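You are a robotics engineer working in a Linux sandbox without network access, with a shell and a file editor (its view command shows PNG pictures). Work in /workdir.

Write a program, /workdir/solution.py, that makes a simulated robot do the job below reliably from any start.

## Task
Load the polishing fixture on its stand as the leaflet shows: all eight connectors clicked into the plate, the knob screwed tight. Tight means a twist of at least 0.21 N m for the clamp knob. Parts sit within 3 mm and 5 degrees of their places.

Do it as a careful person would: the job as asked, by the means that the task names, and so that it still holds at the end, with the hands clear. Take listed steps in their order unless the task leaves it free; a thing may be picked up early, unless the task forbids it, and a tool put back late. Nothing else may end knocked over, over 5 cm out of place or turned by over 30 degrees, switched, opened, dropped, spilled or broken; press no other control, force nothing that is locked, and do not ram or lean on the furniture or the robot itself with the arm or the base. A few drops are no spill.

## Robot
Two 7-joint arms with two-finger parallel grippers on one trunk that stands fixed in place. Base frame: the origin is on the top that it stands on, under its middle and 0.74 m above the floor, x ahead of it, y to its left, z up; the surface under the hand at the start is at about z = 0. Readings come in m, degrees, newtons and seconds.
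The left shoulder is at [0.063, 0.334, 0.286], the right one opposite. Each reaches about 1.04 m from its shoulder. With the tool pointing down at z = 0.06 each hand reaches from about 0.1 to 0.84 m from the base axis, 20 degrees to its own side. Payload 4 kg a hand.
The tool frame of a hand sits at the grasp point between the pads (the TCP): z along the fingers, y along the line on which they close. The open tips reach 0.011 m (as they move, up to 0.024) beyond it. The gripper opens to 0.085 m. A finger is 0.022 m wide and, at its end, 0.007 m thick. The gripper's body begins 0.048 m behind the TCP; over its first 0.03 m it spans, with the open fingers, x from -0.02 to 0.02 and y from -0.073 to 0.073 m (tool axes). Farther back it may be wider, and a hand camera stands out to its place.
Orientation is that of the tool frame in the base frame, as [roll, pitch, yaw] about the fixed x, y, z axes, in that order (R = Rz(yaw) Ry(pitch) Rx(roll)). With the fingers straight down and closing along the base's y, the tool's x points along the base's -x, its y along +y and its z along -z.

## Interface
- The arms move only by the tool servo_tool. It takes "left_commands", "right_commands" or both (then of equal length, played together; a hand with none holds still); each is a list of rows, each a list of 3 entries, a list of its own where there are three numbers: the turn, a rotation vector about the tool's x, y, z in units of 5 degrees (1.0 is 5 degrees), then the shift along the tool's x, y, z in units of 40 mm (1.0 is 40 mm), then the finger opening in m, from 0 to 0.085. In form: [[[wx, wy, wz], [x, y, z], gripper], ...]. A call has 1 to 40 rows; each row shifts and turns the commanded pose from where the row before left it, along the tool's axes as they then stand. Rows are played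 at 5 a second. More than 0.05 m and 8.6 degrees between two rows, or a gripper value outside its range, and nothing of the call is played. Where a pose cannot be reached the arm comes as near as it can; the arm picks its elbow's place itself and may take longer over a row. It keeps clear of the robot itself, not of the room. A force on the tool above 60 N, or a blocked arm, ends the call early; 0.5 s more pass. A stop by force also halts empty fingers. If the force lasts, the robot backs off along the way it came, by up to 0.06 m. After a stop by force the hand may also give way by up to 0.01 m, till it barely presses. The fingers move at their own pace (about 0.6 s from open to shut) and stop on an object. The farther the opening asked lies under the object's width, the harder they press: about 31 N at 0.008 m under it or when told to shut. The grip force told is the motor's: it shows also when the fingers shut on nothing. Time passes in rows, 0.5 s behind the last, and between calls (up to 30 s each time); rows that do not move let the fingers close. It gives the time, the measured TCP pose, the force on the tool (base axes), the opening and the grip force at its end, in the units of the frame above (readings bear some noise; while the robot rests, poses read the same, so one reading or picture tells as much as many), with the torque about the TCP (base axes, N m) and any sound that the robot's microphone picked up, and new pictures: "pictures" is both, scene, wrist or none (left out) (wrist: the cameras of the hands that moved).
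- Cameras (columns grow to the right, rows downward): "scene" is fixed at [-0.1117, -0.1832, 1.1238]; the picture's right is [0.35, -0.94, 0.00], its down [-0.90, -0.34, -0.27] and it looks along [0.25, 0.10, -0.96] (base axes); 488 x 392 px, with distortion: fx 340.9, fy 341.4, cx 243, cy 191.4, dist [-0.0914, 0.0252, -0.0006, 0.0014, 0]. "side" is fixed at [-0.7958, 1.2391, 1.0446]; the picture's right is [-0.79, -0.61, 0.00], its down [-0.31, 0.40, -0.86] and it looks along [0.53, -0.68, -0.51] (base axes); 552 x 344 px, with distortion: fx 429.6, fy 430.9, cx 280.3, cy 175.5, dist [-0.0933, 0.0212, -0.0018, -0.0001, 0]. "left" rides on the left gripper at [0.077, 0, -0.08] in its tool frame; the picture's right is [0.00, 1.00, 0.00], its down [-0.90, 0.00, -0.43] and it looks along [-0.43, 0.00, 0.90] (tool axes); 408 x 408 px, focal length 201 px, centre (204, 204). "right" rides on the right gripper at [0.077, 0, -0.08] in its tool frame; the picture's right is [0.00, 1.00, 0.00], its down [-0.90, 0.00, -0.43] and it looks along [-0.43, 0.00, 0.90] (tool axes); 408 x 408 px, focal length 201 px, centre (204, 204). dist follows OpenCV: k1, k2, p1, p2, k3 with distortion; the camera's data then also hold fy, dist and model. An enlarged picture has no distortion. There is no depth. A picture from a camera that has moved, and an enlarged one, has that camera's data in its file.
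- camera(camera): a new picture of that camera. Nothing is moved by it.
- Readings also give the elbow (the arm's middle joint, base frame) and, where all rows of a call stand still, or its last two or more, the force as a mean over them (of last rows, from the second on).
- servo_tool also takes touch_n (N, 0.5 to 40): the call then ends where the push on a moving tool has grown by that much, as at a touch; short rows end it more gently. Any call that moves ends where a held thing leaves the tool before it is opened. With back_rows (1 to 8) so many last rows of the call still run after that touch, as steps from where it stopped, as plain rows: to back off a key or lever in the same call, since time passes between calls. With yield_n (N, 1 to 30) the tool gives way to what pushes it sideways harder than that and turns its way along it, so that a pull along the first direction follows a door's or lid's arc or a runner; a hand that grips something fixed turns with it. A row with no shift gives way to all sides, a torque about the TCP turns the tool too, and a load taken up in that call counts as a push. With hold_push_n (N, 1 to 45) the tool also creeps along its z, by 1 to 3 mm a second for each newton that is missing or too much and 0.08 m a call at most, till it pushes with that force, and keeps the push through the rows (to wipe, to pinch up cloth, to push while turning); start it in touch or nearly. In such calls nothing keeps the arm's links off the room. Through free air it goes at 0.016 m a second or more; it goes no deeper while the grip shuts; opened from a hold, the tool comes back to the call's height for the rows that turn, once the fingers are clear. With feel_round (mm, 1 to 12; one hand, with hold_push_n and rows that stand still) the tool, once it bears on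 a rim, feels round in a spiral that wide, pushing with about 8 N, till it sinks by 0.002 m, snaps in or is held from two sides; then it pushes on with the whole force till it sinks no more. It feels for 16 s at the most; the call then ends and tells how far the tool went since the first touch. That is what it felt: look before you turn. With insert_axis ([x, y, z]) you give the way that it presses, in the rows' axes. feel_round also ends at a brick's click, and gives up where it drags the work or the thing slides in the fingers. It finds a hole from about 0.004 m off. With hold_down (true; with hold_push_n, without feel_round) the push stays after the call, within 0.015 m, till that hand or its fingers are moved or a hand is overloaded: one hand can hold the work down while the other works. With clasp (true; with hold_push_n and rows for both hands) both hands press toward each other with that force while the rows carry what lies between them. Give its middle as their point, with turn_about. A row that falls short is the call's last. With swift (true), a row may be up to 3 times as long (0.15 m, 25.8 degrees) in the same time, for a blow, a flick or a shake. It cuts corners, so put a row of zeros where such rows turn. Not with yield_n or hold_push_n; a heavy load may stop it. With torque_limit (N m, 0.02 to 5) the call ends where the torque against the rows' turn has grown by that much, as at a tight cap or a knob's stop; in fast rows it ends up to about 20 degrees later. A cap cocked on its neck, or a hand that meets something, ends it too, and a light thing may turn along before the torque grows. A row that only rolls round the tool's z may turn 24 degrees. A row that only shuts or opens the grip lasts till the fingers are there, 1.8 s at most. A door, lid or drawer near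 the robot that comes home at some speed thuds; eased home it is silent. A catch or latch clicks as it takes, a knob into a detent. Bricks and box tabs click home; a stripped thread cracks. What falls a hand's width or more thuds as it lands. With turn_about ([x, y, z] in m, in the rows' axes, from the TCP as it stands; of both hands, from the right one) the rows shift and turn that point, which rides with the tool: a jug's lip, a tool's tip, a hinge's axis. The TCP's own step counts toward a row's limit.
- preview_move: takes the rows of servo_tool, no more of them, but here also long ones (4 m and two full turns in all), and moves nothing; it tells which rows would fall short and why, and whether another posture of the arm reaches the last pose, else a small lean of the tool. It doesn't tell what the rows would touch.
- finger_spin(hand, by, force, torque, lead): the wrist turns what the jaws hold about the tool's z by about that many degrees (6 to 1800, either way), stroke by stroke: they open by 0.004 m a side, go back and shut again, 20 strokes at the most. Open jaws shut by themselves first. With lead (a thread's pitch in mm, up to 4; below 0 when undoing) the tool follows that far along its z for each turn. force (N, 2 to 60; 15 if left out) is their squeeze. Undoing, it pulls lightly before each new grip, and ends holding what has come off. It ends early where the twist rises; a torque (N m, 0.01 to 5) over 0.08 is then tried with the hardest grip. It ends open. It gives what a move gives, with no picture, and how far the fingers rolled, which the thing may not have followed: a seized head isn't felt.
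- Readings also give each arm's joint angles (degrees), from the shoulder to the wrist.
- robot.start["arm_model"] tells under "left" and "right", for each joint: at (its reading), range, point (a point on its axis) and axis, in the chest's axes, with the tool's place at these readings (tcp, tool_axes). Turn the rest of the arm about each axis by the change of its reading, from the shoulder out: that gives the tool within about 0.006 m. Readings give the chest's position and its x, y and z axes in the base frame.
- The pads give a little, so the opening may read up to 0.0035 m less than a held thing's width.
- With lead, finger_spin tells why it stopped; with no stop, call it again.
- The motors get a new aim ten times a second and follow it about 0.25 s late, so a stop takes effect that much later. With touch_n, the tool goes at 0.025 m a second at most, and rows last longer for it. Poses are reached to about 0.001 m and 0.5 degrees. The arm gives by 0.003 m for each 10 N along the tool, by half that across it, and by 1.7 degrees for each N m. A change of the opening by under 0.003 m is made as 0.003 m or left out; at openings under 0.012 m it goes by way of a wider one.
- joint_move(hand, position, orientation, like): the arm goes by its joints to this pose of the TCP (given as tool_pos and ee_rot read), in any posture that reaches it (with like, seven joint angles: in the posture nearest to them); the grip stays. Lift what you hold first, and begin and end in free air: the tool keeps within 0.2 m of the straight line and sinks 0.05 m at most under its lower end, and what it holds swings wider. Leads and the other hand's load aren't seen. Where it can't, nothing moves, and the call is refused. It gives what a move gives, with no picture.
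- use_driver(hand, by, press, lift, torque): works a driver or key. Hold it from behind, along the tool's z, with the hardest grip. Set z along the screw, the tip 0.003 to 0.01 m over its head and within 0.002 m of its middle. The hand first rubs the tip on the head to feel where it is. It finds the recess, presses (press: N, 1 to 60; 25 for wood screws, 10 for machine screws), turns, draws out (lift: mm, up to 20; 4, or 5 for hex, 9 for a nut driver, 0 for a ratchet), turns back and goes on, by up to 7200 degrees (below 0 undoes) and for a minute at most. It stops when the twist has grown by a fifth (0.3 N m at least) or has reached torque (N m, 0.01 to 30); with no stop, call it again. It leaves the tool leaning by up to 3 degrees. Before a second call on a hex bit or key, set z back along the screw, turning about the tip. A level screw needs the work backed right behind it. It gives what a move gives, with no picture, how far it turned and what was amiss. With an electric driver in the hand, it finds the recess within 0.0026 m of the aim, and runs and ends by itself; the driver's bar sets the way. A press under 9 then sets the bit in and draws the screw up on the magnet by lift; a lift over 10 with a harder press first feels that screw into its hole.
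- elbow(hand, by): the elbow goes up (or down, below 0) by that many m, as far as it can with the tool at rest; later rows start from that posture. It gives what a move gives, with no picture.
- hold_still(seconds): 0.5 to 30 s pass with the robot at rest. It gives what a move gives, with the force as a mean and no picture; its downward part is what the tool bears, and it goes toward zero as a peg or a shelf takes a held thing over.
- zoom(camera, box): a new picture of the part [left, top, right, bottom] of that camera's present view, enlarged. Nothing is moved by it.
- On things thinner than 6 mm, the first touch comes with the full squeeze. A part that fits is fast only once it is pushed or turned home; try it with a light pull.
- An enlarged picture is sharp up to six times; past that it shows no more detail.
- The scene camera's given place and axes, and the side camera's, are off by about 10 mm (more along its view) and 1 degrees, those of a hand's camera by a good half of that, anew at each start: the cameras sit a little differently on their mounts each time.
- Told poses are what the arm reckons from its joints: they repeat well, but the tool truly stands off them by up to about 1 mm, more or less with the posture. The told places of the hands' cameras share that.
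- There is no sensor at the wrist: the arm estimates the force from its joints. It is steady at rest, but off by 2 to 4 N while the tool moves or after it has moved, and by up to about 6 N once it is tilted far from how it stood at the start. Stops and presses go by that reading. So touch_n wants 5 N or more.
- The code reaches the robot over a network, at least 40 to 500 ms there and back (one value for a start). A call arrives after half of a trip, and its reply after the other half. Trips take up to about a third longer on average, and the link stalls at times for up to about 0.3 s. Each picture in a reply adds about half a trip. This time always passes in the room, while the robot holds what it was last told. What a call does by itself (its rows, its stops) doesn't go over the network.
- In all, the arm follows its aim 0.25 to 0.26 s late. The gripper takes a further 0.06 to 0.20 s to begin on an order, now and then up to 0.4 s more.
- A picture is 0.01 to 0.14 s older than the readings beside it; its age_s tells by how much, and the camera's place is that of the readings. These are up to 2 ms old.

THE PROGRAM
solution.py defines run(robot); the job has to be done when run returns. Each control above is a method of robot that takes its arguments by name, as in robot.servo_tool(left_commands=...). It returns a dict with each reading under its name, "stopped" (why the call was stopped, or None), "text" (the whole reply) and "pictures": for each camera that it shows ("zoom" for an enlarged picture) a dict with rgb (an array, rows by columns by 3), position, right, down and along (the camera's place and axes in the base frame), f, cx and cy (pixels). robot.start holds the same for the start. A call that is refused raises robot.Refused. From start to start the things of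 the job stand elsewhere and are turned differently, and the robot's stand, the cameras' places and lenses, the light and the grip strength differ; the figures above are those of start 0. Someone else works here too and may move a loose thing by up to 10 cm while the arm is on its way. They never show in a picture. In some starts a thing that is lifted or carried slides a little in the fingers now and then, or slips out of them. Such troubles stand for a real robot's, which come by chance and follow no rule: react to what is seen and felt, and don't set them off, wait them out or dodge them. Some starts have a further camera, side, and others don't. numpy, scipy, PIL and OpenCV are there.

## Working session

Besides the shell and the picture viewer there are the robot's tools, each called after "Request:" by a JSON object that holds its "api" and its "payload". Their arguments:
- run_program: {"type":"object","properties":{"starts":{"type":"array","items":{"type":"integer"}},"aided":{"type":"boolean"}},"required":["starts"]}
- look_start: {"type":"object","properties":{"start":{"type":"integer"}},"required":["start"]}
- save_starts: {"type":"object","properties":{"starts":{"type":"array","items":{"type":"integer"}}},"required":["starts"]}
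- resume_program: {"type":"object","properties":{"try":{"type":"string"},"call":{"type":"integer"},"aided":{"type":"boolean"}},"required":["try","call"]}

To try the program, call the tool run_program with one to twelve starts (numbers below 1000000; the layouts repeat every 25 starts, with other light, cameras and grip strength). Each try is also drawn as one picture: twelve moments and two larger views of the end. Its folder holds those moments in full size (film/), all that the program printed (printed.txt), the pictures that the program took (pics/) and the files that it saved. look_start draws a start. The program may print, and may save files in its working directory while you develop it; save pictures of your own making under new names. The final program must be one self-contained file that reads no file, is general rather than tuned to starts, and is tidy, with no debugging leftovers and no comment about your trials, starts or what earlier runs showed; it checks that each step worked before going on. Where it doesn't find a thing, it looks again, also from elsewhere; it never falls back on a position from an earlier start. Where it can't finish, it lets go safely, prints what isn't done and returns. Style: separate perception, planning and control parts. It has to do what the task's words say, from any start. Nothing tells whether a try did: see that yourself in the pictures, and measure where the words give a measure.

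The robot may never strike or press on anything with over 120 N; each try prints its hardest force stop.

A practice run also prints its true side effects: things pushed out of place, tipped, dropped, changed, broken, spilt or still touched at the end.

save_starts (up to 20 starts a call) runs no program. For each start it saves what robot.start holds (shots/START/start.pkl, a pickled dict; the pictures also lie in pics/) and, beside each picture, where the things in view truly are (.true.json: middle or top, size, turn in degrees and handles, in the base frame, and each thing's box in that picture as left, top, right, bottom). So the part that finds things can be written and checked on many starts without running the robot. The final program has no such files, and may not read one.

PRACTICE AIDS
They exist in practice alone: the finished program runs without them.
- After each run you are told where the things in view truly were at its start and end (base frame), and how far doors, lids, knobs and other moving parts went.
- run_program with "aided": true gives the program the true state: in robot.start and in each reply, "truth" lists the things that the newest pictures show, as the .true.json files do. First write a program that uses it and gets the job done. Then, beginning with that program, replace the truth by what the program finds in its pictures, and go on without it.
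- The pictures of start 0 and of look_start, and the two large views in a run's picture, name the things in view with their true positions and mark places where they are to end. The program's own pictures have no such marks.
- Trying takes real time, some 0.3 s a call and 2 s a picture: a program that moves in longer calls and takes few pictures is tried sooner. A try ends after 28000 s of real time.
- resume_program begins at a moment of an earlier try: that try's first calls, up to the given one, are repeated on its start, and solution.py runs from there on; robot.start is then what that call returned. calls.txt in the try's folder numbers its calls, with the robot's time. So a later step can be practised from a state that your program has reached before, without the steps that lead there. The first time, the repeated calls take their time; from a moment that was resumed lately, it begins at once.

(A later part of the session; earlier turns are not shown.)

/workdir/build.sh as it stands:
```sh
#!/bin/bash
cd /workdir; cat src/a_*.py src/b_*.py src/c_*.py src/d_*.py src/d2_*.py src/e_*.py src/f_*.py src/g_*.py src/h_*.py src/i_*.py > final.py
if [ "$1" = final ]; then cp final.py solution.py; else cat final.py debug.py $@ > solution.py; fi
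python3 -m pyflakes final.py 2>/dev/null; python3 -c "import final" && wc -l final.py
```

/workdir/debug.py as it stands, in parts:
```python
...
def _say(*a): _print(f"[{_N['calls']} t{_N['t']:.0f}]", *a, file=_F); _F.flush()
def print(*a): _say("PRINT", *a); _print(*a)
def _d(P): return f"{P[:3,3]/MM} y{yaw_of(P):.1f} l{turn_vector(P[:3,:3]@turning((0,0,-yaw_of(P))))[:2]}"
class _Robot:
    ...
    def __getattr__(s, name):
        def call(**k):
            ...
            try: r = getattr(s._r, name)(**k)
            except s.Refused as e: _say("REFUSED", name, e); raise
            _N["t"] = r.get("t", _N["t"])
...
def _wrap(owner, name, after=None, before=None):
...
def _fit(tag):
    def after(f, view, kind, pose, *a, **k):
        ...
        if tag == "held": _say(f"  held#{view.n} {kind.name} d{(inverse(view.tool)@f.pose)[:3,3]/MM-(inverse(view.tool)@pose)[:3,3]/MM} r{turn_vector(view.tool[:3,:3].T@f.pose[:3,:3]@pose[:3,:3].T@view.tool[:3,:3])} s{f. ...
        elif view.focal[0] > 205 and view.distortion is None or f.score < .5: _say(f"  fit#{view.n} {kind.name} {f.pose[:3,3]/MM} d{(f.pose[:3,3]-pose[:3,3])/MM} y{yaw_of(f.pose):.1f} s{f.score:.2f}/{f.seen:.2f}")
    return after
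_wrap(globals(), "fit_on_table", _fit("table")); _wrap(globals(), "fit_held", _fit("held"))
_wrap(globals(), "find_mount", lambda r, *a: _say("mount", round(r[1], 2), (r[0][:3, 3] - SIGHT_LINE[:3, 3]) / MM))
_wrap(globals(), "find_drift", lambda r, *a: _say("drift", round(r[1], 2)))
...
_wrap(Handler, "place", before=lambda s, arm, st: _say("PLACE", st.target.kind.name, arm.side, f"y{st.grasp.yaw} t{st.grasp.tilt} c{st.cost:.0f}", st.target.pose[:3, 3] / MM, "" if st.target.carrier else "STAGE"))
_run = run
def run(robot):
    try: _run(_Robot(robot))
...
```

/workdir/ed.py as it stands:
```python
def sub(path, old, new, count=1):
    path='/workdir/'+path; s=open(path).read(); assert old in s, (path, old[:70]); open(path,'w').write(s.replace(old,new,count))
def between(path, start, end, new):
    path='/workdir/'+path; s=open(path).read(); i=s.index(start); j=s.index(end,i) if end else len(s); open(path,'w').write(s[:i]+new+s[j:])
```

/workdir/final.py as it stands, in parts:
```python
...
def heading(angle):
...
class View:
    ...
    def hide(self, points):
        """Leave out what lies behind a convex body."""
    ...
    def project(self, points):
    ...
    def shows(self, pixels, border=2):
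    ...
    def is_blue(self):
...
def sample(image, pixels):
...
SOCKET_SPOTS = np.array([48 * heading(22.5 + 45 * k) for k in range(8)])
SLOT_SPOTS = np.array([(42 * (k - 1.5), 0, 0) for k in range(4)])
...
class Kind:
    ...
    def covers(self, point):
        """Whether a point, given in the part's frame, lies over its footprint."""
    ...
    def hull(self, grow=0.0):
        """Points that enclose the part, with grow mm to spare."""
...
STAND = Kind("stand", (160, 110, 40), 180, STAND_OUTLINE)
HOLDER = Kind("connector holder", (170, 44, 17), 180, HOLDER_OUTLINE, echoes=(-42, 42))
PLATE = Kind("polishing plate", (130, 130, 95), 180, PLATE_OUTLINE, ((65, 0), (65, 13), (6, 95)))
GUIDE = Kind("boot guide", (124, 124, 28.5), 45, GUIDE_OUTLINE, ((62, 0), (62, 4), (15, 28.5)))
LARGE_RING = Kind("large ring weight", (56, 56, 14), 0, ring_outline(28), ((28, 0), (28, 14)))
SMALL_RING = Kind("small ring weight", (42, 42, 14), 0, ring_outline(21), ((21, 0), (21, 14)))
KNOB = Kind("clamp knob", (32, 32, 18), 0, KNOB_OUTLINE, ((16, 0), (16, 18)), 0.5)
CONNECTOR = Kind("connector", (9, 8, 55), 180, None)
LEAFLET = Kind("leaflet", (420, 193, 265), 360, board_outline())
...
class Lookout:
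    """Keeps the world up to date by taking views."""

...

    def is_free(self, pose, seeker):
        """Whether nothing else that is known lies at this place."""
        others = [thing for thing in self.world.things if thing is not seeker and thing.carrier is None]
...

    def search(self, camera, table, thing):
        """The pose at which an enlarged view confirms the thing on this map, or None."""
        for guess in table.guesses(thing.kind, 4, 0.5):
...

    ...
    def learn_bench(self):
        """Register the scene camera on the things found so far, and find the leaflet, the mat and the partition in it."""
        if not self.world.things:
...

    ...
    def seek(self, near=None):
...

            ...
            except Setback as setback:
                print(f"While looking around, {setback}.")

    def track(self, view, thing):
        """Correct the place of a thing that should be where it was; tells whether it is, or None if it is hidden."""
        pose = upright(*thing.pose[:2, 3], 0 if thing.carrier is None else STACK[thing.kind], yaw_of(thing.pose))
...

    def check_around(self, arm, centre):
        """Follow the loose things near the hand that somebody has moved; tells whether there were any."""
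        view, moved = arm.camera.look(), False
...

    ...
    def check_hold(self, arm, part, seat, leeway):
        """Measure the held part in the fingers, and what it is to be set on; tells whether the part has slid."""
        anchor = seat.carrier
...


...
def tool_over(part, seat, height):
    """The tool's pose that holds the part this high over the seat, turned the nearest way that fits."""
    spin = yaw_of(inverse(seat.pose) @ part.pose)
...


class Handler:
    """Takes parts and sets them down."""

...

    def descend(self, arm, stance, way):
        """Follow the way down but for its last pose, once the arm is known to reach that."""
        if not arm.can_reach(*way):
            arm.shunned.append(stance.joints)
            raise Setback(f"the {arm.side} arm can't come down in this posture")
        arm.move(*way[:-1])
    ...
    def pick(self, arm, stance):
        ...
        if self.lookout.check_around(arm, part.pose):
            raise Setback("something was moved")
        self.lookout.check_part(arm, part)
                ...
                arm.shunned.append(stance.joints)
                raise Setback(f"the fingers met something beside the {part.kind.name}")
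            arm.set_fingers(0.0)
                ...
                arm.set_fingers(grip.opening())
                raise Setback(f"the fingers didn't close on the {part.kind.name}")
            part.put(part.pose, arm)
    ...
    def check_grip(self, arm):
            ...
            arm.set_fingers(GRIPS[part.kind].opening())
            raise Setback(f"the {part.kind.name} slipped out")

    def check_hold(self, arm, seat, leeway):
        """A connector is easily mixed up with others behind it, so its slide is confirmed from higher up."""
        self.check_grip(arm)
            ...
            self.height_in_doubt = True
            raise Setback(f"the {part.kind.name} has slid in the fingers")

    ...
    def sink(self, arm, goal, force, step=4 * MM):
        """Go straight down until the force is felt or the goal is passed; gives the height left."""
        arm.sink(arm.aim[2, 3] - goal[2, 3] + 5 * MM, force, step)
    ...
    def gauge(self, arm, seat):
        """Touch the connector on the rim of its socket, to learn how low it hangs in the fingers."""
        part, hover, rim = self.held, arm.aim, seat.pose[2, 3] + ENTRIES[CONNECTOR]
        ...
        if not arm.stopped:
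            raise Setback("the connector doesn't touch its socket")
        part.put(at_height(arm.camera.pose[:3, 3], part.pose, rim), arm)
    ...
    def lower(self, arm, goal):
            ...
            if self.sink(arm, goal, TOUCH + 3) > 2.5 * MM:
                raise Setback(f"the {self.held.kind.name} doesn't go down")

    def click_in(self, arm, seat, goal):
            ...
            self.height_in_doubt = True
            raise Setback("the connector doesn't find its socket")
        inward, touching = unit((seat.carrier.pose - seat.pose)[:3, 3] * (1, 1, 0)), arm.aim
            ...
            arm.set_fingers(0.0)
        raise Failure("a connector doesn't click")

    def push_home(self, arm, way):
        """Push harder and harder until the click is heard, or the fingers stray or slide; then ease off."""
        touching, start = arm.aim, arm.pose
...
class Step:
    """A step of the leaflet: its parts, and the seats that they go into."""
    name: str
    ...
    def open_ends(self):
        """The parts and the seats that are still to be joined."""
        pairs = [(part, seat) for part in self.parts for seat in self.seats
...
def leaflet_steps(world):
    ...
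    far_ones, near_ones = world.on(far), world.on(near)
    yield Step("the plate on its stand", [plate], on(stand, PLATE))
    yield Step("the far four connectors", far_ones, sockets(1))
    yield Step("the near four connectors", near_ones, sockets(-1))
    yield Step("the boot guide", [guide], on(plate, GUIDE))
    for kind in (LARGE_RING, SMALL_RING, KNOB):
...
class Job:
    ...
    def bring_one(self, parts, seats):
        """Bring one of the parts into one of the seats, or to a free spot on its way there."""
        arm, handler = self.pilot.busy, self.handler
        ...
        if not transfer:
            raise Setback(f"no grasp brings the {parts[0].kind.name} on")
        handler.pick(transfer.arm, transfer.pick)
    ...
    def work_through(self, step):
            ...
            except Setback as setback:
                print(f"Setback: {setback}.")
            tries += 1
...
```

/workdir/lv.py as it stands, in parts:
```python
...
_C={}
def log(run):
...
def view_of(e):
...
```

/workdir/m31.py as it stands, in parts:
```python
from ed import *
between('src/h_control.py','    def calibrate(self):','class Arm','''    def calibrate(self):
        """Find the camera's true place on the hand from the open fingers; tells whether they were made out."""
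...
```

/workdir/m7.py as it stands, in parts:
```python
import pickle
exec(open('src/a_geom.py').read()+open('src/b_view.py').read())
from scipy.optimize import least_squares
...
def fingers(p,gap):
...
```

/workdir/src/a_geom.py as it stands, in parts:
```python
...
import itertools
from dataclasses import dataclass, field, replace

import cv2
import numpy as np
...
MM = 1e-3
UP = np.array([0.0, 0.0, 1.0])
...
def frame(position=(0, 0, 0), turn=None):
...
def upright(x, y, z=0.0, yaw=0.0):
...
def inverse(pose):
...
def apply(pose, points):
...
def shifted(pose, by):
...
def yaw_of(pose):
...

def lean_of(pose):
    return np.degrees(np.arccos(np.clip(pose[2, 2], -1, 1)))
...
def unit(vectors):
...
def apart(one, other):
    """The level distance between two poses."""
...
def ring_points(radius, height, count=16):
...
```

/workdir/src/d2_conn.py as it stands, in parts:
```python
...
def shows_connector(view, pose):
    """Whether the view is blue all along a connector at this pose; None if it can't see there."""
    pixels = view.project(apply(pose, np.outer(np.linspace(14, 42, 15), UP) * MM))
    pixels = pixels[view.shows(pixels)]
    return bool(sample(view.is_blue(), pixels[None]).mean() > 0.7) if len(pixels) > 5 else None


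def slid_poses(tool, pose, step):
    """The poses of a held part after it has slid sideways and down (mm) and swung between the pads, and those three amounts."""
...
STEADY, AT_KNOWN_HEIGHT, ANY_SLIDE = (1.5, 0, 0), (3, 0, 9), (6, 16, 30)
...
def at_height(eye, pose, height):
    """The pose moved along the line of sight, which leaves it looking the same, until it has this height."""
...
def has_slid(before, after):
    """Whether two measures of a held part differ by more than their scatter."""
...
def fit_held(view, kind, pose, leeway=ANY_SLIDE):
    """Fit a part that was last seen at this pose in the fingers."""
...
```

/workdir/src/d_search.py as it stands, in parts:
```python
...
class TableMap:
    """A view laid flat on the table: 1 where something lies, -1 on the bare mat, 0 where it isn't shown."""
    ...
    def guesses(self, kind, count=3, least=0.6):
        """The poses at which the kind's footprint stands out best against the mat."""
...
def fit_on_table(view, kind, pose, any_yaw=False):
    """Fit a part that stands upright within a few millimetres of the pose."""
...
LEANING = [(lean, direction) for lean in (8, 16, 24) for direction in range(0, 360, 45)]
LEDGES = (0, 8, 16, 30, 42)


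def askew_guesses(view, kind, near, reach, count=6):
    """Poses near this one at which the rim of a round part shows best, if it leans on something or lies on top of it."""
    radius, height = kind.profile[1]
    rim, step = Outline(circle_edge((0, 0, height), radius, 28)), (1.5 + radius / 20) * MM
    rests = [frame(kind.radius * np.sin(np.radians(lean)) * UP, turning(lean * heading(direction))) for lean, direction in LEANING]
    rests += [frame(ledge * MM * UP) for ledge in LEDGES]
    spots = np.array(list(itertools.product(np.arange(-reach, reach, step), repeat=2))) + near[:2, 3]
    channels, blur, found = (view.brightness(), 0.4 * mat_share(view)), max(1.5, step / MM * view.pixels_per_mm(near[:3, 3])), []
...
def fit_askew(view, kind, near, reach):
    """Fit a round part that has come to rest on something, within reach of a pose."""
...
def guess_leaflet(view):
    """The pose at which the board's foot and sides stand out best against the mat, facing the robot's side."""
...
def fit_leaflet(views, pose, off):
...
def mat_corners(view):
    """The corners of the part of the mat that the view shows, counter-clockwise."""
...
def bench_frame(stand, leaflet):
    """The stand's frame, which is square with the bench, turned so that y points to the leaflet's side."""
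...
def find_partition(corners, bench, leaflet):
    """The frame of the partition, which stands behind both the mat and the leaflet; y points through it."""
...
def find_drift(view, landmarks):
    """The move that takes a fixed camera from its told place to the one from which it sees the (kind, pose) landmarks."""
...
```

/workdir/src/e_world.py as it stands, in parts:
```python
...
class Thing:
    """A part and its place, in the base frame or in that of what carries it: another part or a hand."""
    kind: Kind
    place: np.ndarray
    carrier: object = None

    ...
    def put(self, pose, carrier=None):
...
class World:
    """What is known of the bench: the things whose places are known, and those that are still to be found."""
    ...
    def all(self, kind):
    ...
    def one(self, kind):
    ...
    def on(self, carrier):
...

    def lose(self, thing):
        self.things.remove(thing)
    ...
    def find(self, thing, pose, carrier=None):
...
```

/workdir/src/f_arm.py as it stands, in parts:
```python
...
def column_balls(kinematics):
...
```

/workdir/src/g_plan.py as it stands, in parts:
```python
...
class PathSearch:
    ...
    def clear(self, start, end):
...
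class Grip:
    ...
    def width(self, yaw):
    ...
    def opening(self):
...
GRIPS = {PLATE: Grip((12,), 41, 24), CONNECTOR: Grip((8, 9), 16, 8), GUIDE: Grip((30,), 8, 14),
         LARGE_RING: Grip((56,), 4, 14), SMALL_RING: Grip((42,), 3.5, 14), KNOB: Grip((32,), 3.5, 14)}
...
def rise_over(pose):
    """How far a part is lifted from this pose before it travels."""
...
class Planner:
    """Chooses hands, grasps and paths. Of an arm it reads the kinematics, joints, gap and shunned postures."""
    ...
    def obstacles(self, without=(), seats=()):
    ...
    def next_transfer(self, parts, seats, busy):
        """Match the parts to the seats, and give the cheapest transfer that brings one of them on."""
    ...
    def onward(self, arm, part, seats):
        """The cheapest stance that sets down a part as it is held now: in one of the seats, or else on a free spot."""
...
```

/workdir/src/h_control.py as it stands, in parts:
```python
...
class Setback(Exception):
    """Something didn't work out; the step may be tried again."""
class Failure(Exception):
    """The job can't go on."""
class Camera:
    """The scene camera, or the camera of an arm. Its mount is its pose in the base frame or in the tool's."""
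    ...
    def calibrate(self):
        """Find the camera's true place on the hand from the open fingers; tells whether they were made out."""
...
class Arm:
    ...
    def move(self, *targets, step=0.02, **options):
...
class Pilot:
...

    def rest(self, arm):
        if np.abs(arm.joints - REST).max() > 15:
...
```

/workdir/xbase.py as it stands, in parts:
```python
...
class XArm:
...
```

```bash
cd /workdir && cat > src/i_job.py <<'E'


# ======================================================================================================
# The job
# ======================================================================================================

STACK = {PLATE: 0.030, GUIDE: 0.058, LARGE_RING: 0.0865, SMALL_RING: 0.1005, KNOB: 0.1145}
BENCH_MIDDLE = (0.25, -0.05)
SEARCH_SPOTS = np.array([(x, y, 0) for x in (0.3, 0.05, 0.52) for y in (-0.1, 0.15, -0.35, 0.4, -0.58)])
STRAY = 0.13
SURE, SURE_ASKEW = 0.5, 0.65


class Lookout:
    """Keeps the world up to date by taking views."""

    def __init__(self, robot, world, pilot):
        self.world, self.pilot, self.arms = world, pilot, pilot.planner.arms
        self.scene = Camera(robot, "scene")

    def is_free(self, pose, seeker):
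        """Whether nothing else that is known lies at this place."""
        others = [thing for thing in self.world.things if thing is not seeker and thing.carrier is None]
        return not any(thing.kind.covers(apply(inverse(thing.pose), pose[:3, 3])) for thing in others)

    def search(self, camera, table, thing):
        """The pose at which an enlarged view confirms the thing on this map, or None."""
        for guess in table.guesses(thing.kind, 4, 0.5):
            if self.is_free(guess, thing):
                fit = fit_on_table(camera.look(apply(guess, thing.kind.hull(15))), thing.kind, guess, any_yaw=True)
                if fit.score > SURE and fit.seen > 0.5:
                    return fit.pose if thing.place is None else turned_like(fit.pose, thing.pose, thing.kind.period)
        return None

    def search_astray(self, camera, thing):
        """The pose of a connector that stands near where it was lost, or of a round part that rests askew there, or None."""
        kind, near = thing.kind, upright(*thing.pose[:2, 3], 0, yaw_of(thing.pose))
        view = camera.look(apply(near, ring_points(STRAY + kind.radius, 0.02)))
        if kind is CONNECTOR:
            for other in self.world.all(CONNECTOR):
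                view.hide(apply(other.pose, kind.hull(4)))
            guess = guess_connector(view, near, STRAY)
            view = camera.look(apply(guess, kind.hull(15)))
            fit = fit_on_table(view, kind, guess)
            return fit.pose if fit.score > SURE and shows_connector(view, fit.pose) and self.is_free(fit.pose, thing) else None
        guess = fit_askew(view, kind, near, STRAY).pose
        fit = fit_askew(camera.look(apply(guess, kind.hull(15))), kind, guess, 8 * MM)
        return fit.pose if fit.score > SURE_ASKEW and fit.seen > 0.7 else None

    def scan(self, camera, centre, reach):
        """Look for the lost things by their footprints on the mat."""
        table = TableMap(camera.look(), centre, reach)
        for thing in [thing for thing in self.world.lost if thing.kind is not CONNECTOR]:
            pose = self.search(camera, table, thing)
            if pose is not None:
                self.world.find(thing, pose)

    def scan_closely(self, camera, centre):
        """Look for the things that were lost near this point: in their places after all, or astray."""
        for thing in [thing for thing in self.world.lost if thing.place is not None and apart(thing.pose, frame(centre)) < 0.3]:
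            if thing.carrier and self.is_there(camera, thing):
                self.world.find(thing, thing.pose, thing.carrier)
            elif thing.kind is not HOLDER and (pose := self.search_astray(camera, thing)) is not None:
                self.world.find(thing, pose)

    def learn_bench(self):
        """Register the scene camera on the things found so far, and find the leaflet, the mat and the partition in it."""
        if not self.world.things:
            return
        self.scene.mount = self.scene.told
        drift, score = find_drift(self.scene.look(), [(thing.kind, thing.pose) for thing in self.world.things])
        if score < 0.4:
            return
        self.scene.mount = drift @ self.scene.told
        self.scan(self.scene, BENCH_MIDDLE, 0.7)
        view, stand = self.scene.look(), self.world.one(STAND)
        leaflet = max((fit_leaflet([view], guess, 20) for guess in guess_leaflet(view)), key=lambda fit: fit.score)
        if stand and leaflet.score > 0.3:
            self.world.things.append(Thing(LEAFLET, leaflet.pose))
            self.world.mat = mat_corners(view)
            self.world.partition = find_partition(self.world.mat, bench_frame(stand.pose, leaflet.pose), leaflet.pose)

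    def survey(self):
        """Find everything on the bench. Fingers that don't stand out against their background are turned to another."""
        self.world.lost += [Thing(kind, None) for kind in (STAND, HOLDER, HOLDER, PLATE, GUIDE, LARGE_RING, SMALL_RING, KNOB)]
        for arm in self.arms:
            for _ in range(4):
                if arm.camera.calibrate():
                    break
                arm.move(arm.aim @ upright(0, 0, 0, -20 * np.sign(arm.joints[6])))
            self.scan(arm.camera, BENCH_MIDDLE, 0.6)
        self.learn_bench()
        self.seek()
        for holder in self.world.all(HOLDER):
            self.world.things += [Thing(CONNECTOR, frame((spot + 8 * UP) * MM), holder) for spot in SLOT_SPOTS]

    def look_from_above(self):
        for arm in self.arms:
            self.pilot.rest(arm)
        if self.world.partition is None:
            self.learn_bench()
        else:
            self.scan(self.scene, BENCH_MIDDLE, 0.7)

    def look_down_on(self, spot):
        viewpoint = self.pilot.planner.viewpoint(spot, self.pilot.busy)
        if viewpoint:
            arm, joints = viewpoint
            self.pilot.travel(arm, joints)
            self.scan(arm.camera, spot, 0.3)
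            self.scan_closely(arm.camera, spot)
            if self.world.partition is None:
                self.learn_bench()

    def seek(self):
        """Look for what is lost: around where it was, then with the scene camera, then from one place after another."""
        last = [thing.pose[:3, 3] * (1, 1, 0) for thing in self.world.lost if thing.place is not None]
        close = [spot + offset for spot in last for offset in ((0, 0, 0), *ring_points(0.08, 0, 3))]
        looks = [*[partial(self.look_down_on, spot) for spot in close], self.look_from_above,
                 *[partial(self.look_down_on, spot) for spot in SEARCH_SPOTS]]
        for look in looks:
            if not self.world.missing():
                return
            try:
                look()
            except Setback as setback:
                print(f"While looking around, {setback}.")
        if self.world.missing():
            raise Failure(f"the {self.world.missing().name} isn't found")

    def track(self, view, thing):
        """Correct the place of a thing that should be where it was; tells whether it is, or None if it is hidden."""
        pose = upright(*thing.pose[:2, 3], 0 if thing.carrier is None else STACK[thing.kind], yaw_of(thing.pose))
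        fit = fit_on_table(view, thing.kind, pose)
        if fit.seen < 0.12 and not view.shows(view.project(apply(pose, thing.kind.hull()))).all():
            return None
        if thing.carrier is None and thing.kind.is_round and fit.score < SURE_ASKEW:
            askew = fit_askew(view, thing.kind, thing.pose, 6 * MM)
            fit = askew if askew.score > max(SURE_ASKEW, fit.score + 0.2) else fit
        if fit.score > SURE - 0.05:
            thing.put(fit.pose, thing.carrier)
        return fit.score > SURE - 0.05

    def is_there(self, camera, thing):
        """Whether an enlarged view shows the thing in its place; None if it is hidden."""
        view = camera.look(apply(thing.pose, thing.kind.hull(10)))
        return shows_connector(view, thing.pose) if thing.kind is CONNECTOR and thing.carrier else self.track(view, thing)

    def miss(self, thing):
        self.world.lose(thing)
        raise Setback(f"the {thing.kind.name} isn't seen in its place")

    def check_around(self, arm, centre):
        """Follow the loose things near the hand that somebody has moved; tells whether there were any."""
        view, moved = arm.camera.look(), False
        for thing in self.world.things:
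            if thing.carrier is None and thing.kind not in (STAND, LEAFLET, CONNECTOR) and apart(thing.pose, centre) < 0.25:
                in_sight = np.mean(view.shows(view.project(apply(thing.pose, thing.kind.hull())))) > 0.5
                if in_sight and fit_on_table(view, thing.kind, thing.pose).score < 0.4:
                    pose = self.search(arm.camera, TableMap(view, thing.pose[:2, 3], STRAY + thing.kind.radius), thing)
                    if pose is not None:
                        moved |= apart(pose, thing.pose) > 8 * MM
                        thing.put(pose)
        return moved

    def check_part(self, arm, part):
        """Measure a part that is about to be taken; a connector in a holder is measured by that."""
        thing = part.carrier or part
        view = arm.camera.look(apply(thing.pose, thing.kind.hull(10)))
        if not self.track(view, thing):
            self.miss(thing)
        if thing is not part and shows_connector(view, part.pose) is False:
            self.miss(part)

    def check_hold(self, arm, part, seat, leeway):
        """Measure the held part in the fingers, and what it is to be set on; tells whether the part has slid."""
        anchor = seat.carrier
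        points = [apply(part.pose, part.kind.hull(12)), *([apply(anchor.pose, anchor.kind.hull(5))] if anchor else [])]
        view = arm.camera.look(np.vstack(points))
        fit = fit_held(view, part.kind, part.pose, leeway)
        slid = has_slid(part.pose, fit.pose) and (part.kind is not CONNECTOR or leeway is ANY_SLIDE)
        if fit.score > 0.35:
            part.put(fit.pose, arm)
        view.hide(apply(part.pose, part.kind.hull(2)))
        if anchor and self.track(view, anchor) is False and part.kind is CONNECTOR:
            raise Setback(f"the {anchor.kind.name} isn't seen in its place")
        return slid


ENTRIES = {PLATE: 10 * MM, CONNECTOR: 10 * MM, GUIDE: 67 * MM, LARGE_RING: 38.5 * MM, SMALL_RING: 24.5 * MM, KNOB: 10.5 * MM}
CLEAR_HEIGHT = 0.17
TOUCH = 9
PUSH_FORCES, PUSH_LEANS = range(13, 50, 4), (0.14, 0.22, 0.08)
KNOB_LEAD, KNOB_TORQUE, KNOB_TURN = 1.25, 0.32, 2150


def tool_over(part, seat, height):
    """The tool's pose that holds the part this high over the seat, turned the nearest way that fits."""
    return shifted(turned_like(seat.pose, part.pose, part.kind.period), height * UP) @ inverse(part.place)


class Handler:
    """Takes parts and sets them down."""

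    def __init__(self, world, pilot, lookout):
        self.world, self.pilot, self.lookout = world, pilot, lookout
        self.held, self.height_in_doubt = None, False

    def descend(self, arm, stance, way):
        """Follow the way down but for its last pose, once the arm is known to reach that."""
        if not arm.can_reach(*way):
            arm.shunned.append(stance.joints)
            raise Setback(f"the {arm.side} arm can't come down in this posture")
        arm.move(*way[:-1])

    def pick(self, arm, stance):
        part, grip, grasp = stance.target, GRIPS[stance.target.kind], stance.grasp.pose
        self.pilot.travel(arm, stance.joints)
        if self.lookout.check_around(arm, part.pose):
            raise Setback("something was moved")
        self.lookout.check_part(arm, part)
        near = max(0.07 - part.pose[2, 3], (part.kind.size[2] + 8) * MM) - grip.tips * MM
        arm.opening = grip.opening()
        above = shifted(part.pose @ grasp, rise_over(part.pose) * UP)
        self.descend(arm, stance, [above, shifted(part.pose @ grasp, near * UP), part.pose @ grasp])
        try:
            self.lookout.check_part(arm, part)
            goal = part.pose @ grasp
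            arm.move(shifted(goal, near * UP), goal, step=0.005, touch_n=TOUCH)
            if arm.pose[2, 3] > goal[2, 3] + 2.5 * MM:
                arm.shunned.append(stance.joints)
                raise Setback(f"the fingers met something beside the {part.kind.name}")
            arm.set_fingers(0.0)
            if abs(arm.gap - grip.width(stance.grasp.yaw)) > 4 * MM:
                arm.set_fingers(grip.opening())
                raise Setback(f"the fingers didn't close on the {part.kind.name}")
            part.put(part.pose, arm)
            part.place[1, 3] = inverse(grasp)[1, 3]
            self.held, self.height_in_doubt = part, False
        finally:
            arm.rise_to(above[2, 3])

    def let_go(self, arm):
        """Open the fingers; gives the part that was in them."""
        part, self.held = self.held, None
        part.put(part.pose)
        arm.set_fingers(GRIPS[part.kind].opening())
        return part

    def check_grip(self, arm):
        if self.held and arm.gap < 2 * MM:
            part = self.let_go(arm)
            self.world.lose(part)
            arm.rise_to(CLEAR_HEIGHT)
            raise Setback(f"the {part.kind.name} slipped out")

    def check_hold(self, arm, seat, leeway):
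        """A connector is easily mixed up with others behind it, so its slide is confirmed from higher up."""
        self.check_grip(arm)
        part, held_at, start = self.held, self.held.place, arm.aim
        slid = self.lookout.check_hold(arm, part, seat, leeway)
        if slid and part.kind is CONNECTOR:
            part.place = held_at
            arm.move(shifted(start, 0.04 * UP))
            slid = self.lookout.check_hold(arm, part, seat, leeway)
            arm.move(start)
        if slid:
            self.height_in_doubt = True
            raise Setback(f"the {part.kind.name} has slid in the fingers")

    def place(self, arm, stance):
        part, seat = self.held, stance.target
        self.check_grip(arm)
        self.pilot.travel(arm, stance.joints)
        self.check_hold(arm, seat, ANY_SLIDE)
        entry = ENTRIES[part.kind] if seat.carrier else 0.0
        above = tool_over(part, seat, rise_over(seat.pose))
        self.descend(arm, stance, [above, tool_over(part, seat, entry + 14 * MM), tool_over(part, seat, 0)])
        try:
            self.check_hold(arm, seat, STEADY)
            if part.kind is CONNECTOR and seat.carrier and self.height_in_doubt:
                self.gauge(arm, seat)
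            goal = tool_over(part, seat, 0)
            arm.move(tool_over(part, seat, entry + 7 * MM), step=0.005)
            if seat.carrier is None:
                self.sink(arm, shifted(goal, -10 * MM * UP), TOUCH)
            elif part.kind is CONNECTOR:
                self.click_in(arm, seat, goal)
            elif part.kind is KNOB:
                self.screw_on(arm, goal)
            else:
                self.lower(arm, goal)
            self.let_go(arm).put(seat.pose, seat.carrier)
        except Failure:
            self.let_go(arm)
            raise
        finally:
            arm.rise_to(above[2, 3])
        if self.lookout.is_there(arm.camera, part) is False:
            self.lookout.miss(part)

    def sink(self, arm, goal, force, step=4 * MM):
        """Go straight down until the force is felt or the goal is passed; gives the height left."""
        arm.sink(arm.aim[2, 3] - goal[2, 3] + 5 * MM, force, step)
        self.check_grip(arm)
        return arm.pose[2, 3] - goal[2, 3]

    def gauge(self, arm, seat):
        """Touch the connector on the rim of its socket, to learn how low it hangs in the fingers."""
        part, hover, rim = self.held, arm.aim, seat.pose[2, 3] + ENTRIES[CONNECTOR]
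        arm.move(shifted(tool_over(part, seat, 22 * MM), 4 * MM * hover[:3, 1]), step=0.005)
        self.sink(arm, tool_over(part, seat, 5 * MM), TOUCH - 2)
        if not arm.stopped:
            raise Setback("the connector doesn't touch its socket")
        part.put(at_height(arm.camera.pose[:3, 3], part.pose, rim), arm)
        arm.rise_to(tool_over(part, seat, 22 * MM)[2, 3])
        self.lookout.check_hold(arm, part, seat, AT_KNOWN_HEIGHT)
        self.height_in_doubt = False

    def lower(self, arm, goal):
        if self.sink(arm, goal, TOUCH) > 2.5 * MM:
            arm.feel_in(TOUCH)
            if self.sink(arm, goal, TOUCH + 3) > 2.5 * MM:
                raise Setback(f"the {self.held.kind.name} doesn't go down")

    def click_in(self, arm, seat, goal):
        """Only the click tells that a connector is home. The push leans inwards, so that the plate doesn't tip."""
        arm.heard = ""
        if self.sink(arm, goal, TOUCH - 1, 2.5 * MM) > 8 * MM and "snap" not in arm.heard:
            arm.feel_in(TOUCH)
        if "snap" in arm.heard:
            return arm.rise_to(arm.pose[2, 3])
        if arm.pose[2, 3] - goal[2, 3] > 8 * MM or apart(arm.pose, goal) > 4 * MM:
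            self.height_in_doubt = True
            raise Setback("the connector doesn't find its socket")
        inward, touching = unit((seat.carrier.pose - seat.pose)[:3, 3] * (1, 1, 0)), arm.aim
        for lean in PUSH_LEANS:
            self.push_home(arm, lean * inward - UP)
            if "snap" in arm.heard:
                return
            arm.set_fingers(GRIPS[CONNECTOR].opening())
            arm.move(touching)
            arm.set_fingers(0.0)
        raise Failure("a connector doesn't click")

    def push_home(self, arm, way):
        """Push harder and harder until the click is heard, or the fingers stray or slide; then ease off."""
        touching, start = arm.aim, arm.pose
        for force in PUSH_FORCES:
            arm.press(touching, force * way)
            if "snap" in arm.heard or arm.stopped or apart(arm.pose, start) > 2.2 * MM or start[2, 3] - arm.pose[2, 3] > 7 * MM:
                break
        arm.move(shifted(touching, (arm.pose[2, 3] - start[2, 3]) * UP), step=0.004)

    def screw_on(self, arm, goal):
        """The knob is tight once the twist has risen to the torque after its whole thread; if it jams early, it is undone."""
        if self.sink(arm, goal, 6) > ENTRIES[KNOB] + 4 * MM:
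            raise Setback("the clamp knob doesn't meet its thread")
        turned = 0
        for _ in range(8):
            turned += arm.spin(1800, force=15, torque=KNOB_TORQUE, lead=KNOB_LEAD)
            if "rose to the torque" in (arm.stopped or ""):
                if turned > KNOB_TURN / 2:
                    return
                arm.spin(-turned - 180, force=30, lead=-KNOB_LEAD)
                turned = 0
        raise Failure("the clamp knob doesn't come tight")

    def put_down(self, arm):
        """Set the held part on whatever is under it."""
        arm.sink(arm.aim[2, 3], TOUCH, 4 * MM)
        self.let_go(arm)
        arm.rise_to(CLEAR_HEIGHT)


STEP_NAMES = ("the plate on its stand", "the far four connectors", "the near four connectors", "the boot guide",
              "the large ring weight", "the small ring weight", "the clamp knob")


@dataclass
class Step:
    """A step of the leaflet: its parts, and the seats that they go into."""
    parts: list
    seats: list

    def open_ends(self):
        """The parts and the seats that are still to be joined."""
        pairs = [(part, seat) for part in self.parts for seat in self.seats
                 if part.carrier is seat.carrier and apart(part.pose, seat.pose) < 10 * MM]
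        joined = [one for pair in pairs for one in pair]
        return [part for part in self.parts if part not in joined], [seat for seat in self.seats if seat not in joined]


def leaflet_steps(world):
    """The steps that STEP_NAMES lists. A seated plate has the axes of the stand."""
    stand, plate, guide = world.one(STAND), world.one(PLATE), world.one(GUIDE)
    bench = inverse(bench_frame(stand.pose, world.one(LEAFLET).pose))
    far, near = sorted(world.all(HOLDER), key=lambda holder: -(bench @ holder.pose)[1, 3])

    def sockets(side):
        spots = [spot for spot in (SOCKET_SPOTS + 3 * UP) * MM if side * apply(bench @ stand.pose, spot)[1] > 0]
        return [Thing(CONNECTOR, frame(spot), plate) for spot in spots]

    def stacking(kind, carrier):
        return Step([world.one(kind)], [Thing(kind, frame((STACK[kind] - STACK.get(carrier.kind, 0)) * UP), carrier)])

    return [stacking(PLATE, stand), Step(world.on(far), sockets(1)), Step(world.on(near), sockets(-1)), stacking(GUIDE, plate),
            *[stacking(kind, guide) for kind in (LARGE_RING, SMALL_RING, KNOB)]]


MOST_TRIES = 20


class Job:
    def __init__(self, robot):
        self.world, self.arms = World(), [Arm(robot, side) for side in ("left", "right")]
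        self.planner = Planner(self.world, self.arms)
        self.pilot = Pilot(self.planner)
        self.lookout = Lookout(robot, self.world, self.pilot)
        self.handler = Handler(self.world, self.pilot, self.lookout)
        self.steps_done = 0

    def bring_held(self, seats):
        """Bring the held part into one of the seats, or else to a free spot."""
        arm, part = self.pilot.busy, self.handler.held
        self.handler.check_grip(arm)
        stance = self.planner.onward(arm, part, seats)
        if not stance:
            raise Setback(f"there is no place for the {part.kind.name}")
        self.handler.place(arm, stance)

    def bring_one(self, parts, seats):
        """Bring one of the parts into one of the seats, or to a free spot on its way there."""
        transfer = self.planner.next_transfer(parts, seats, self.pilot.busy)
        if not transfer:
            self.pilot.forget()
            raise Setback(f"no grasp brings the {parts[0].kind.name} on")
        self.handler.pick(transfer.arm, transfer.pick)
        self.handler.place(transfer.arm, transfer.place)

    def work_through(self, step):
        tries = 0
        while (ends := step.open_ends())[1]:
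            try:
                self.bring_held(ends[1]) if self.handler.held else self.bring_one(*ends)
            except Setback as setback:
                print(f"Setback: {setback}.")
            self.lookout.seek()
            tries += 1
            if len(step.open_ends()[1]) < len(ends[1]):
                tries = 0
                self.pilot.forget()
            elif tries > MOST_TRIES:
                raise Failure("too many setbacks in a row")

    def work(self):
        self.lookout.survey()
        for step in leaflet_steps(self.world):
            self.work_through(step)
            self.steps_done += 1

    def stand_down(self):
        """Set down what is still held, and take the hands out of the way."""
        self.pilot.forget()
        for tries_left in reversed(range(5)):
            try:
                if self.handler.held:
                    self.bring_held([]) if tries_left > 1 else self.handler.put_down(self.pilot.busy)
                for arm in self.arms:
                    self.pilot.rest(arm)
                return
            except Setback as setback:
                print(f"While standing down, {setback}.")


def run(robot):
    job = Job(robot)
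    try:
        job.work()
    except (Setback, Failure, robot.Refused) as failure:
        print(f"Stopped: {failure}.")
    job.stand_down()
    left = STEP_NAMES[job.steps_done:]
    print(f"Not done: {', '.join(left)}." if left else "The fixture is loaded and the knob is tight.")
E
cat > t.py <<'E'
from ed import *
sub('src/a_geom.py','from dataclasses import dataclass, field, replace\n','from dataclasses import dataclass, field, replace\nfrom functools import partial\n')
sub('src/a_geom.py','''def lean_of(pose):''','''def turned_like(pose, other, period):
    """The pose spun by whole periods, or freely if there is none, until it is nearest to the other."""
    spin = yaw_of(inverse(pose) @ other)
    return pose @ upright(0, 0, 0, period * round(spin / period) if period else spin)


def lean_of(pose):''')
sub('src/d2_conn.py','''def slid_poses(''','''def guess_connector(view, near, reach):
    """The place within reach of a pose at which the view is bluest along a connector that stands on the table."""
    steps, blue = np.arange(-reach, reach, 1.5 * MM), view.is_blue() * view.free
    feet = np.stack(np.broadcast_arrays(near[0, 3] + steps, near[1, 3] + steps[:, None], 0.0), axis=-1)
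    match = cv2.GaussianBlur(sum(sample(blue, view.project(feet + height * MM * UP)) for height in range(1, 55, 4)), None, 2)
    return frame(feet[np.unravel_index(match.argmax(), match.shape)], near[:3, :3])


def slid_poses(''')
sub('src/e_world.py','''    def lose(self, thing):''','''    def missing(self):
        """The kind of something that is still to be found, or None."""
        return self.lost[0].kind if self.lost else LEAFLET if self.partition is None else None

    def lose(self, thing):''')
sub('src/e_world.py','''in that of what carries it: another part or a hand."""''','''in that of what carries it: another part or a hand.

    A part that has never been seen has no place.
    """''')
sub('src/h_control.py','''    def rest(self, arm):''','''    def forget(self):
        """Give the shunned postures another chance."""
        for arm in self.planner.arms:
            arm.shunned.clear()

    def rest(self, arm):''')
sub('debug.py','''_say("REFUSED", name, e); raise''','''_say("REFUSED", name, e, np.round(k.get("like", 0)), np.round(np.multiply(k.get("position", 0), 1e3))); raise''')
sub('debug.py','''_wrap(globals(), "find_mount"''','''_wrap(globals(), "fit_askew", _fit("askew"))
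_wrap(globals(), "find_mount"''')
sub('debug.py','''        elif view.focal[0] > 205''','''        elif tag == "askew": _say(f"  askew#{view.n} {kind.name} {_d(f.pose)} s{f.score:.2f}/{f.seen:.2f}")
        elif view.focal[0] > 205''')
E
python3 t.py && ./build.sh
```

```text
2012 final.py
```

```bash
cd /workdir && cat > t.py <<'E'
from ed import *
J='src/i_job.py'
sub('src/d_search.py','''LEDGES = (0, 8, 16, 30, 42)


def askew_guesses(view, kind, near, reach, count=6):
    """Poses near this one at which the rim of a round part shows best, if it leans on something or lies on top of it."""''','''LEDGES = (0, 8, 16, 30, 42)


def askew_guesses(view, kind, near, reach, count=6):
    """Poses near this one at which the rim of a round part shows best.

    It may lean on something, or lie level on a low ledge or at the height of that pose.
    """''')
sub('src/d_search.py','''    rests += [frame(ledge * MM * UP) for ledge in LEDGES]
''','''    rests += [frame(ledge * UP) for ledge in (*np.multiply(LEDGES, MM), near[2, 3])]
''')
sub(J,'''        guess = fit_askew(view, kind, near, STRAY).pose
''','''        guess = fit_askew(view, kind, shifted(near, STACK[kind] * UP), STRAY).pose
''')
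sub(J,"KNOB_LEAD, KNOB_TORQUE, KNOB_TURN = 1.25, 0.32, 2150","KNOB_LEAD, KNOB_TURNS, KNOB_TORQUE = 1.25, 6, 0.32")
between(J,'''        if self.sink(arm, goal, 6) > ENTRIES[KNOB]''','''    def put_down''','''        if self.sink(arm, goal, 6) > (KNOB_TURNS * KNOB_LEAD + 2) * MM:
            arm.feel_in(TOUCH)
        turned = 0
        for _ in range(8):
            turned += arm.spin(1800, force=15, torque=KNOB_TORQUE, lead=KNOB_LEAD)
            if "rose to the torque" in (arm.stopped or ""):
                if turned > 360 * KNOB_TURNS / 2:
                    return
                arm.spin(-turned - 180, force=30, lead=-KNOB_LEAD)
                turned = 0
        raise Failure("the clamp knob doesn't come tight")

''')
sub(J,'''    except (Setback, Failure, robot.Refused) as failure:
        print(f"Stopped: {failure}.")''','''    except Exception as failure:
        print(f"Stopped ({type(failure).__name__}): {failure}.")''')
sub('debug.py','''_run = run
''','''_work = Job.work
def _work2(s):
    try: _work(s)
    except (Setback, Failure): raise
    except Exception: print(traceback.format_exc()); raise
Job.work = _work2
_run = run
''')
E
python3 t.py; cat > m39.py <<'E'
# shows_connector at picks and after placing, on logged views
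from lv import *
import re
res={}
for run in sorted(glob.glob('runs/024_*')):
    run=run[5:]; L=log(run); txt=open(f'runs/{run}/debug.txt').read().split('\n'); cur=None
    for l in txt:
        m=re.search(r'PICK connector .*\[(.*)\]',l)
        if m: cur=np.array(m.group(1).split(),float)*MM
        if 'PLACE' in l or ('PICK' in l and not m): cur=None
        m=re.search(r'fit#(\d+) connector holder',l)
        if m and cur is not None and cur[2]>.004:
            e=L[int(m.group(1))-1]; v=view_of(e); f=e['fits'][-1]
            if v.focal[0]<205: continue
            sp=apply(f[3],(SLOT_SPOTS+8*UP)*MM); p=sp[np.linalg.norm(sp-cur,axis=1).argmin()]
            if np.linalg.norm(p-cur)>.01: continue
            px=v.project(p+np.outer(np.linspace(14,42,15),UP)*MM); px=px[v.shows(px)]
            val=sample(v.is_blue(),px[None]).mean() if len(px)>5 else np.nan
            res.setdefault(run,[]).append((val,e['n']))
    sys.modules['lv']._C.clear()
for r,v in res.items(): print(r,len(v),'nan',sum(np.isnan(a) for a,_ in v),sorted((round(float(a),2),n) for a,n in v if not np.isnan(a))[:3])
E
python3 m39.py
```

```text
024_start1 16 nan 0 [(1.0, 28), (1.0, 29), (1.0, 34)]
024_start10 16 nan 0 [(1.0, 30), (1.0, 31), (1.0, 36)]
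024_start11 16 nan 0 [(1.0, 25), (1.0, 26), (1.0, 31)]
024_start12 16 nan 0 [(1.0, 27), (1.0, 28), (1.0, 33)]
024_start13 16 nan 0 [(1.0, 39), (1.0, 40), (1.0, 45)]
024_start14 16 nan 0 [(1.0, 37), (1.0, 38), (1.0, 43)]
024_start15 16 nan 0 [(1.0, 31), (1.0, 32), (1.0, 37)]
024_start4 16 nan 0 [(0.65, 69), (1.0, 44), (1.0, 45)]
024_start5 16 nan 0 [(1.0, 37), (1.0, 38), (1.0, 43)]
024_start7 45 nan 0 [(0.78, 115), (0.79, 70), (0.79, 71)]
024_start8 16 nan 0 [(1.0, 59), (1.0, 60), (1.0, 65)]
024_start9 16 nan 0 [(1.0, 28), (1.0, 29), (1.0, 34)]
```

```bash
cd /workdir && python3 lv.py 024_start4 68 69 -c 2 -s 1.2 -n
```

```text
(no output)
```

View /workdir/v/a.png

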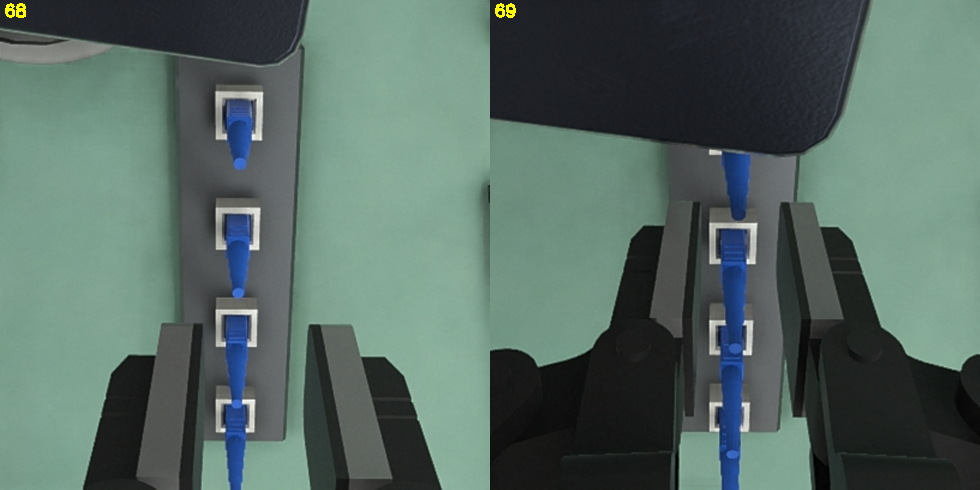

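```bash
cd /workdir && cat > t.py <<'E'
from ed import *
J='src/i_job.py'
sub('src/d2_conn.py','''    """Whether the view is blue all along a connector at this pose; None if it can't see there."""''','''    """Whether the view is blue along a connector at this pose; None if it can't see there."""''')
sub('src/d2_conn.py','.mean() > 0.7) if len','.mean() > 0.4) if len')
sub(J,'''                arm.shunned.append(stance.joints)
                raise Setback(f"the fingers met''','''                raise Setback(f"the fingers met''')
sub(J,'''        self.handler.pick(transfer.arm, transfer.pick)
''','''        try:
            self.handler.pick(transfer.arm, transfer.pick)
        except Setback:
            transfer.arm.shunned.append(transfer.pick.joints)
            raise
''')
E
python3 t.py; cat > exp.py <<'E'
def _truth(robot, name):
    r = robot.camera(camera="scene")
    _say("TRUTH", [t for t in r.get("truth", []) if name in str(t)][:1])
def _run(robot):
    job=Job(robot); job.lookout.survey(); W=job.world; P=job.planner; H=job.handler
    key=int(round(W.one(PLATE).pose[0,3]*1e3)); rng=np.random.default_rng(key)
    def drop(kind, under, offset, height):
        part=W.one(kind); home=Thing(kind, upright(*part.pose[:2,3],0,yaw_of(part.pose))); U=W.one(under)
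        others=[t for t in W.things if t not in (part,U) and t.carrier is None and t.kind is not LEAFLET]
        ob=P.obstacles([part,U]); ob=np.vstack([ob[ob[:,2]<.2]]+[column_balls(a.kinematics) for a in job.arms])
        spots=[U.pose[:3,3]*(1,1,0)+offset*MM*heading(a) for a in (yaw_of(U.pose)+np.array([90,270]) if under is STAND else range(0,360,20))]
        spot=max(spots,key=lambda p:np.min(np.linalg.norm(ob[:,:2]-p[:2],axis=1)-ob[:,3]))
        _say("DROP",kind.name,"on",under.name,spot/MM)
        seat=Thing(kind, upright(*spot[:2],height*MM))
        t=P.next_transfer([part],[seat],job.pilot.busy)
        if not t or t.place.target is not seat: return _say("no way")
        H.pick(t.arm,t.pick); arm=t.arm; H.check_grip(arm); job.pilot.travel(arm,t.place.joints); H.check_grip(arm)
        arm.move(tool_over(part,seat,0)); arm.set_fingers(GRIPS[kind].opening()); arm.rise_to(.22); arm.set_fingers(0.0)
        try: H.check_grip(arm)
        except Setback: pass
        _truth(robot,kind.name); job.lookout.seek(); _say("FOUND",_d(part.pose))
        job.work_through(Step([part],[home])); _say("BACK")
    combos=[(GUIDE,LARGE_RING,55,50),(PLATE,SMALL_RING,55,40),(GUIDE,STAND,75,70),(PLATE,STAND,80,60),(LARGE_RING,STAND,62,40),(SMALL_RING,LARGE_RING,36,40),(PLATE,GUIDE,100,40),(GUIDE,KNOB,50,50),(KNOB,STAND,52,45),(SMALL_RING,GUIDE,62,45)]
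    for k in rng.permutation(len(combos))[:4]:
        try: drop(*combos[k])
        except (Setback,Failure) as e: print("EXP",combos[k][0].name,e); break
    job.stand_down()
E
./build.sh exp.py
```

```text
2018 final.py
```

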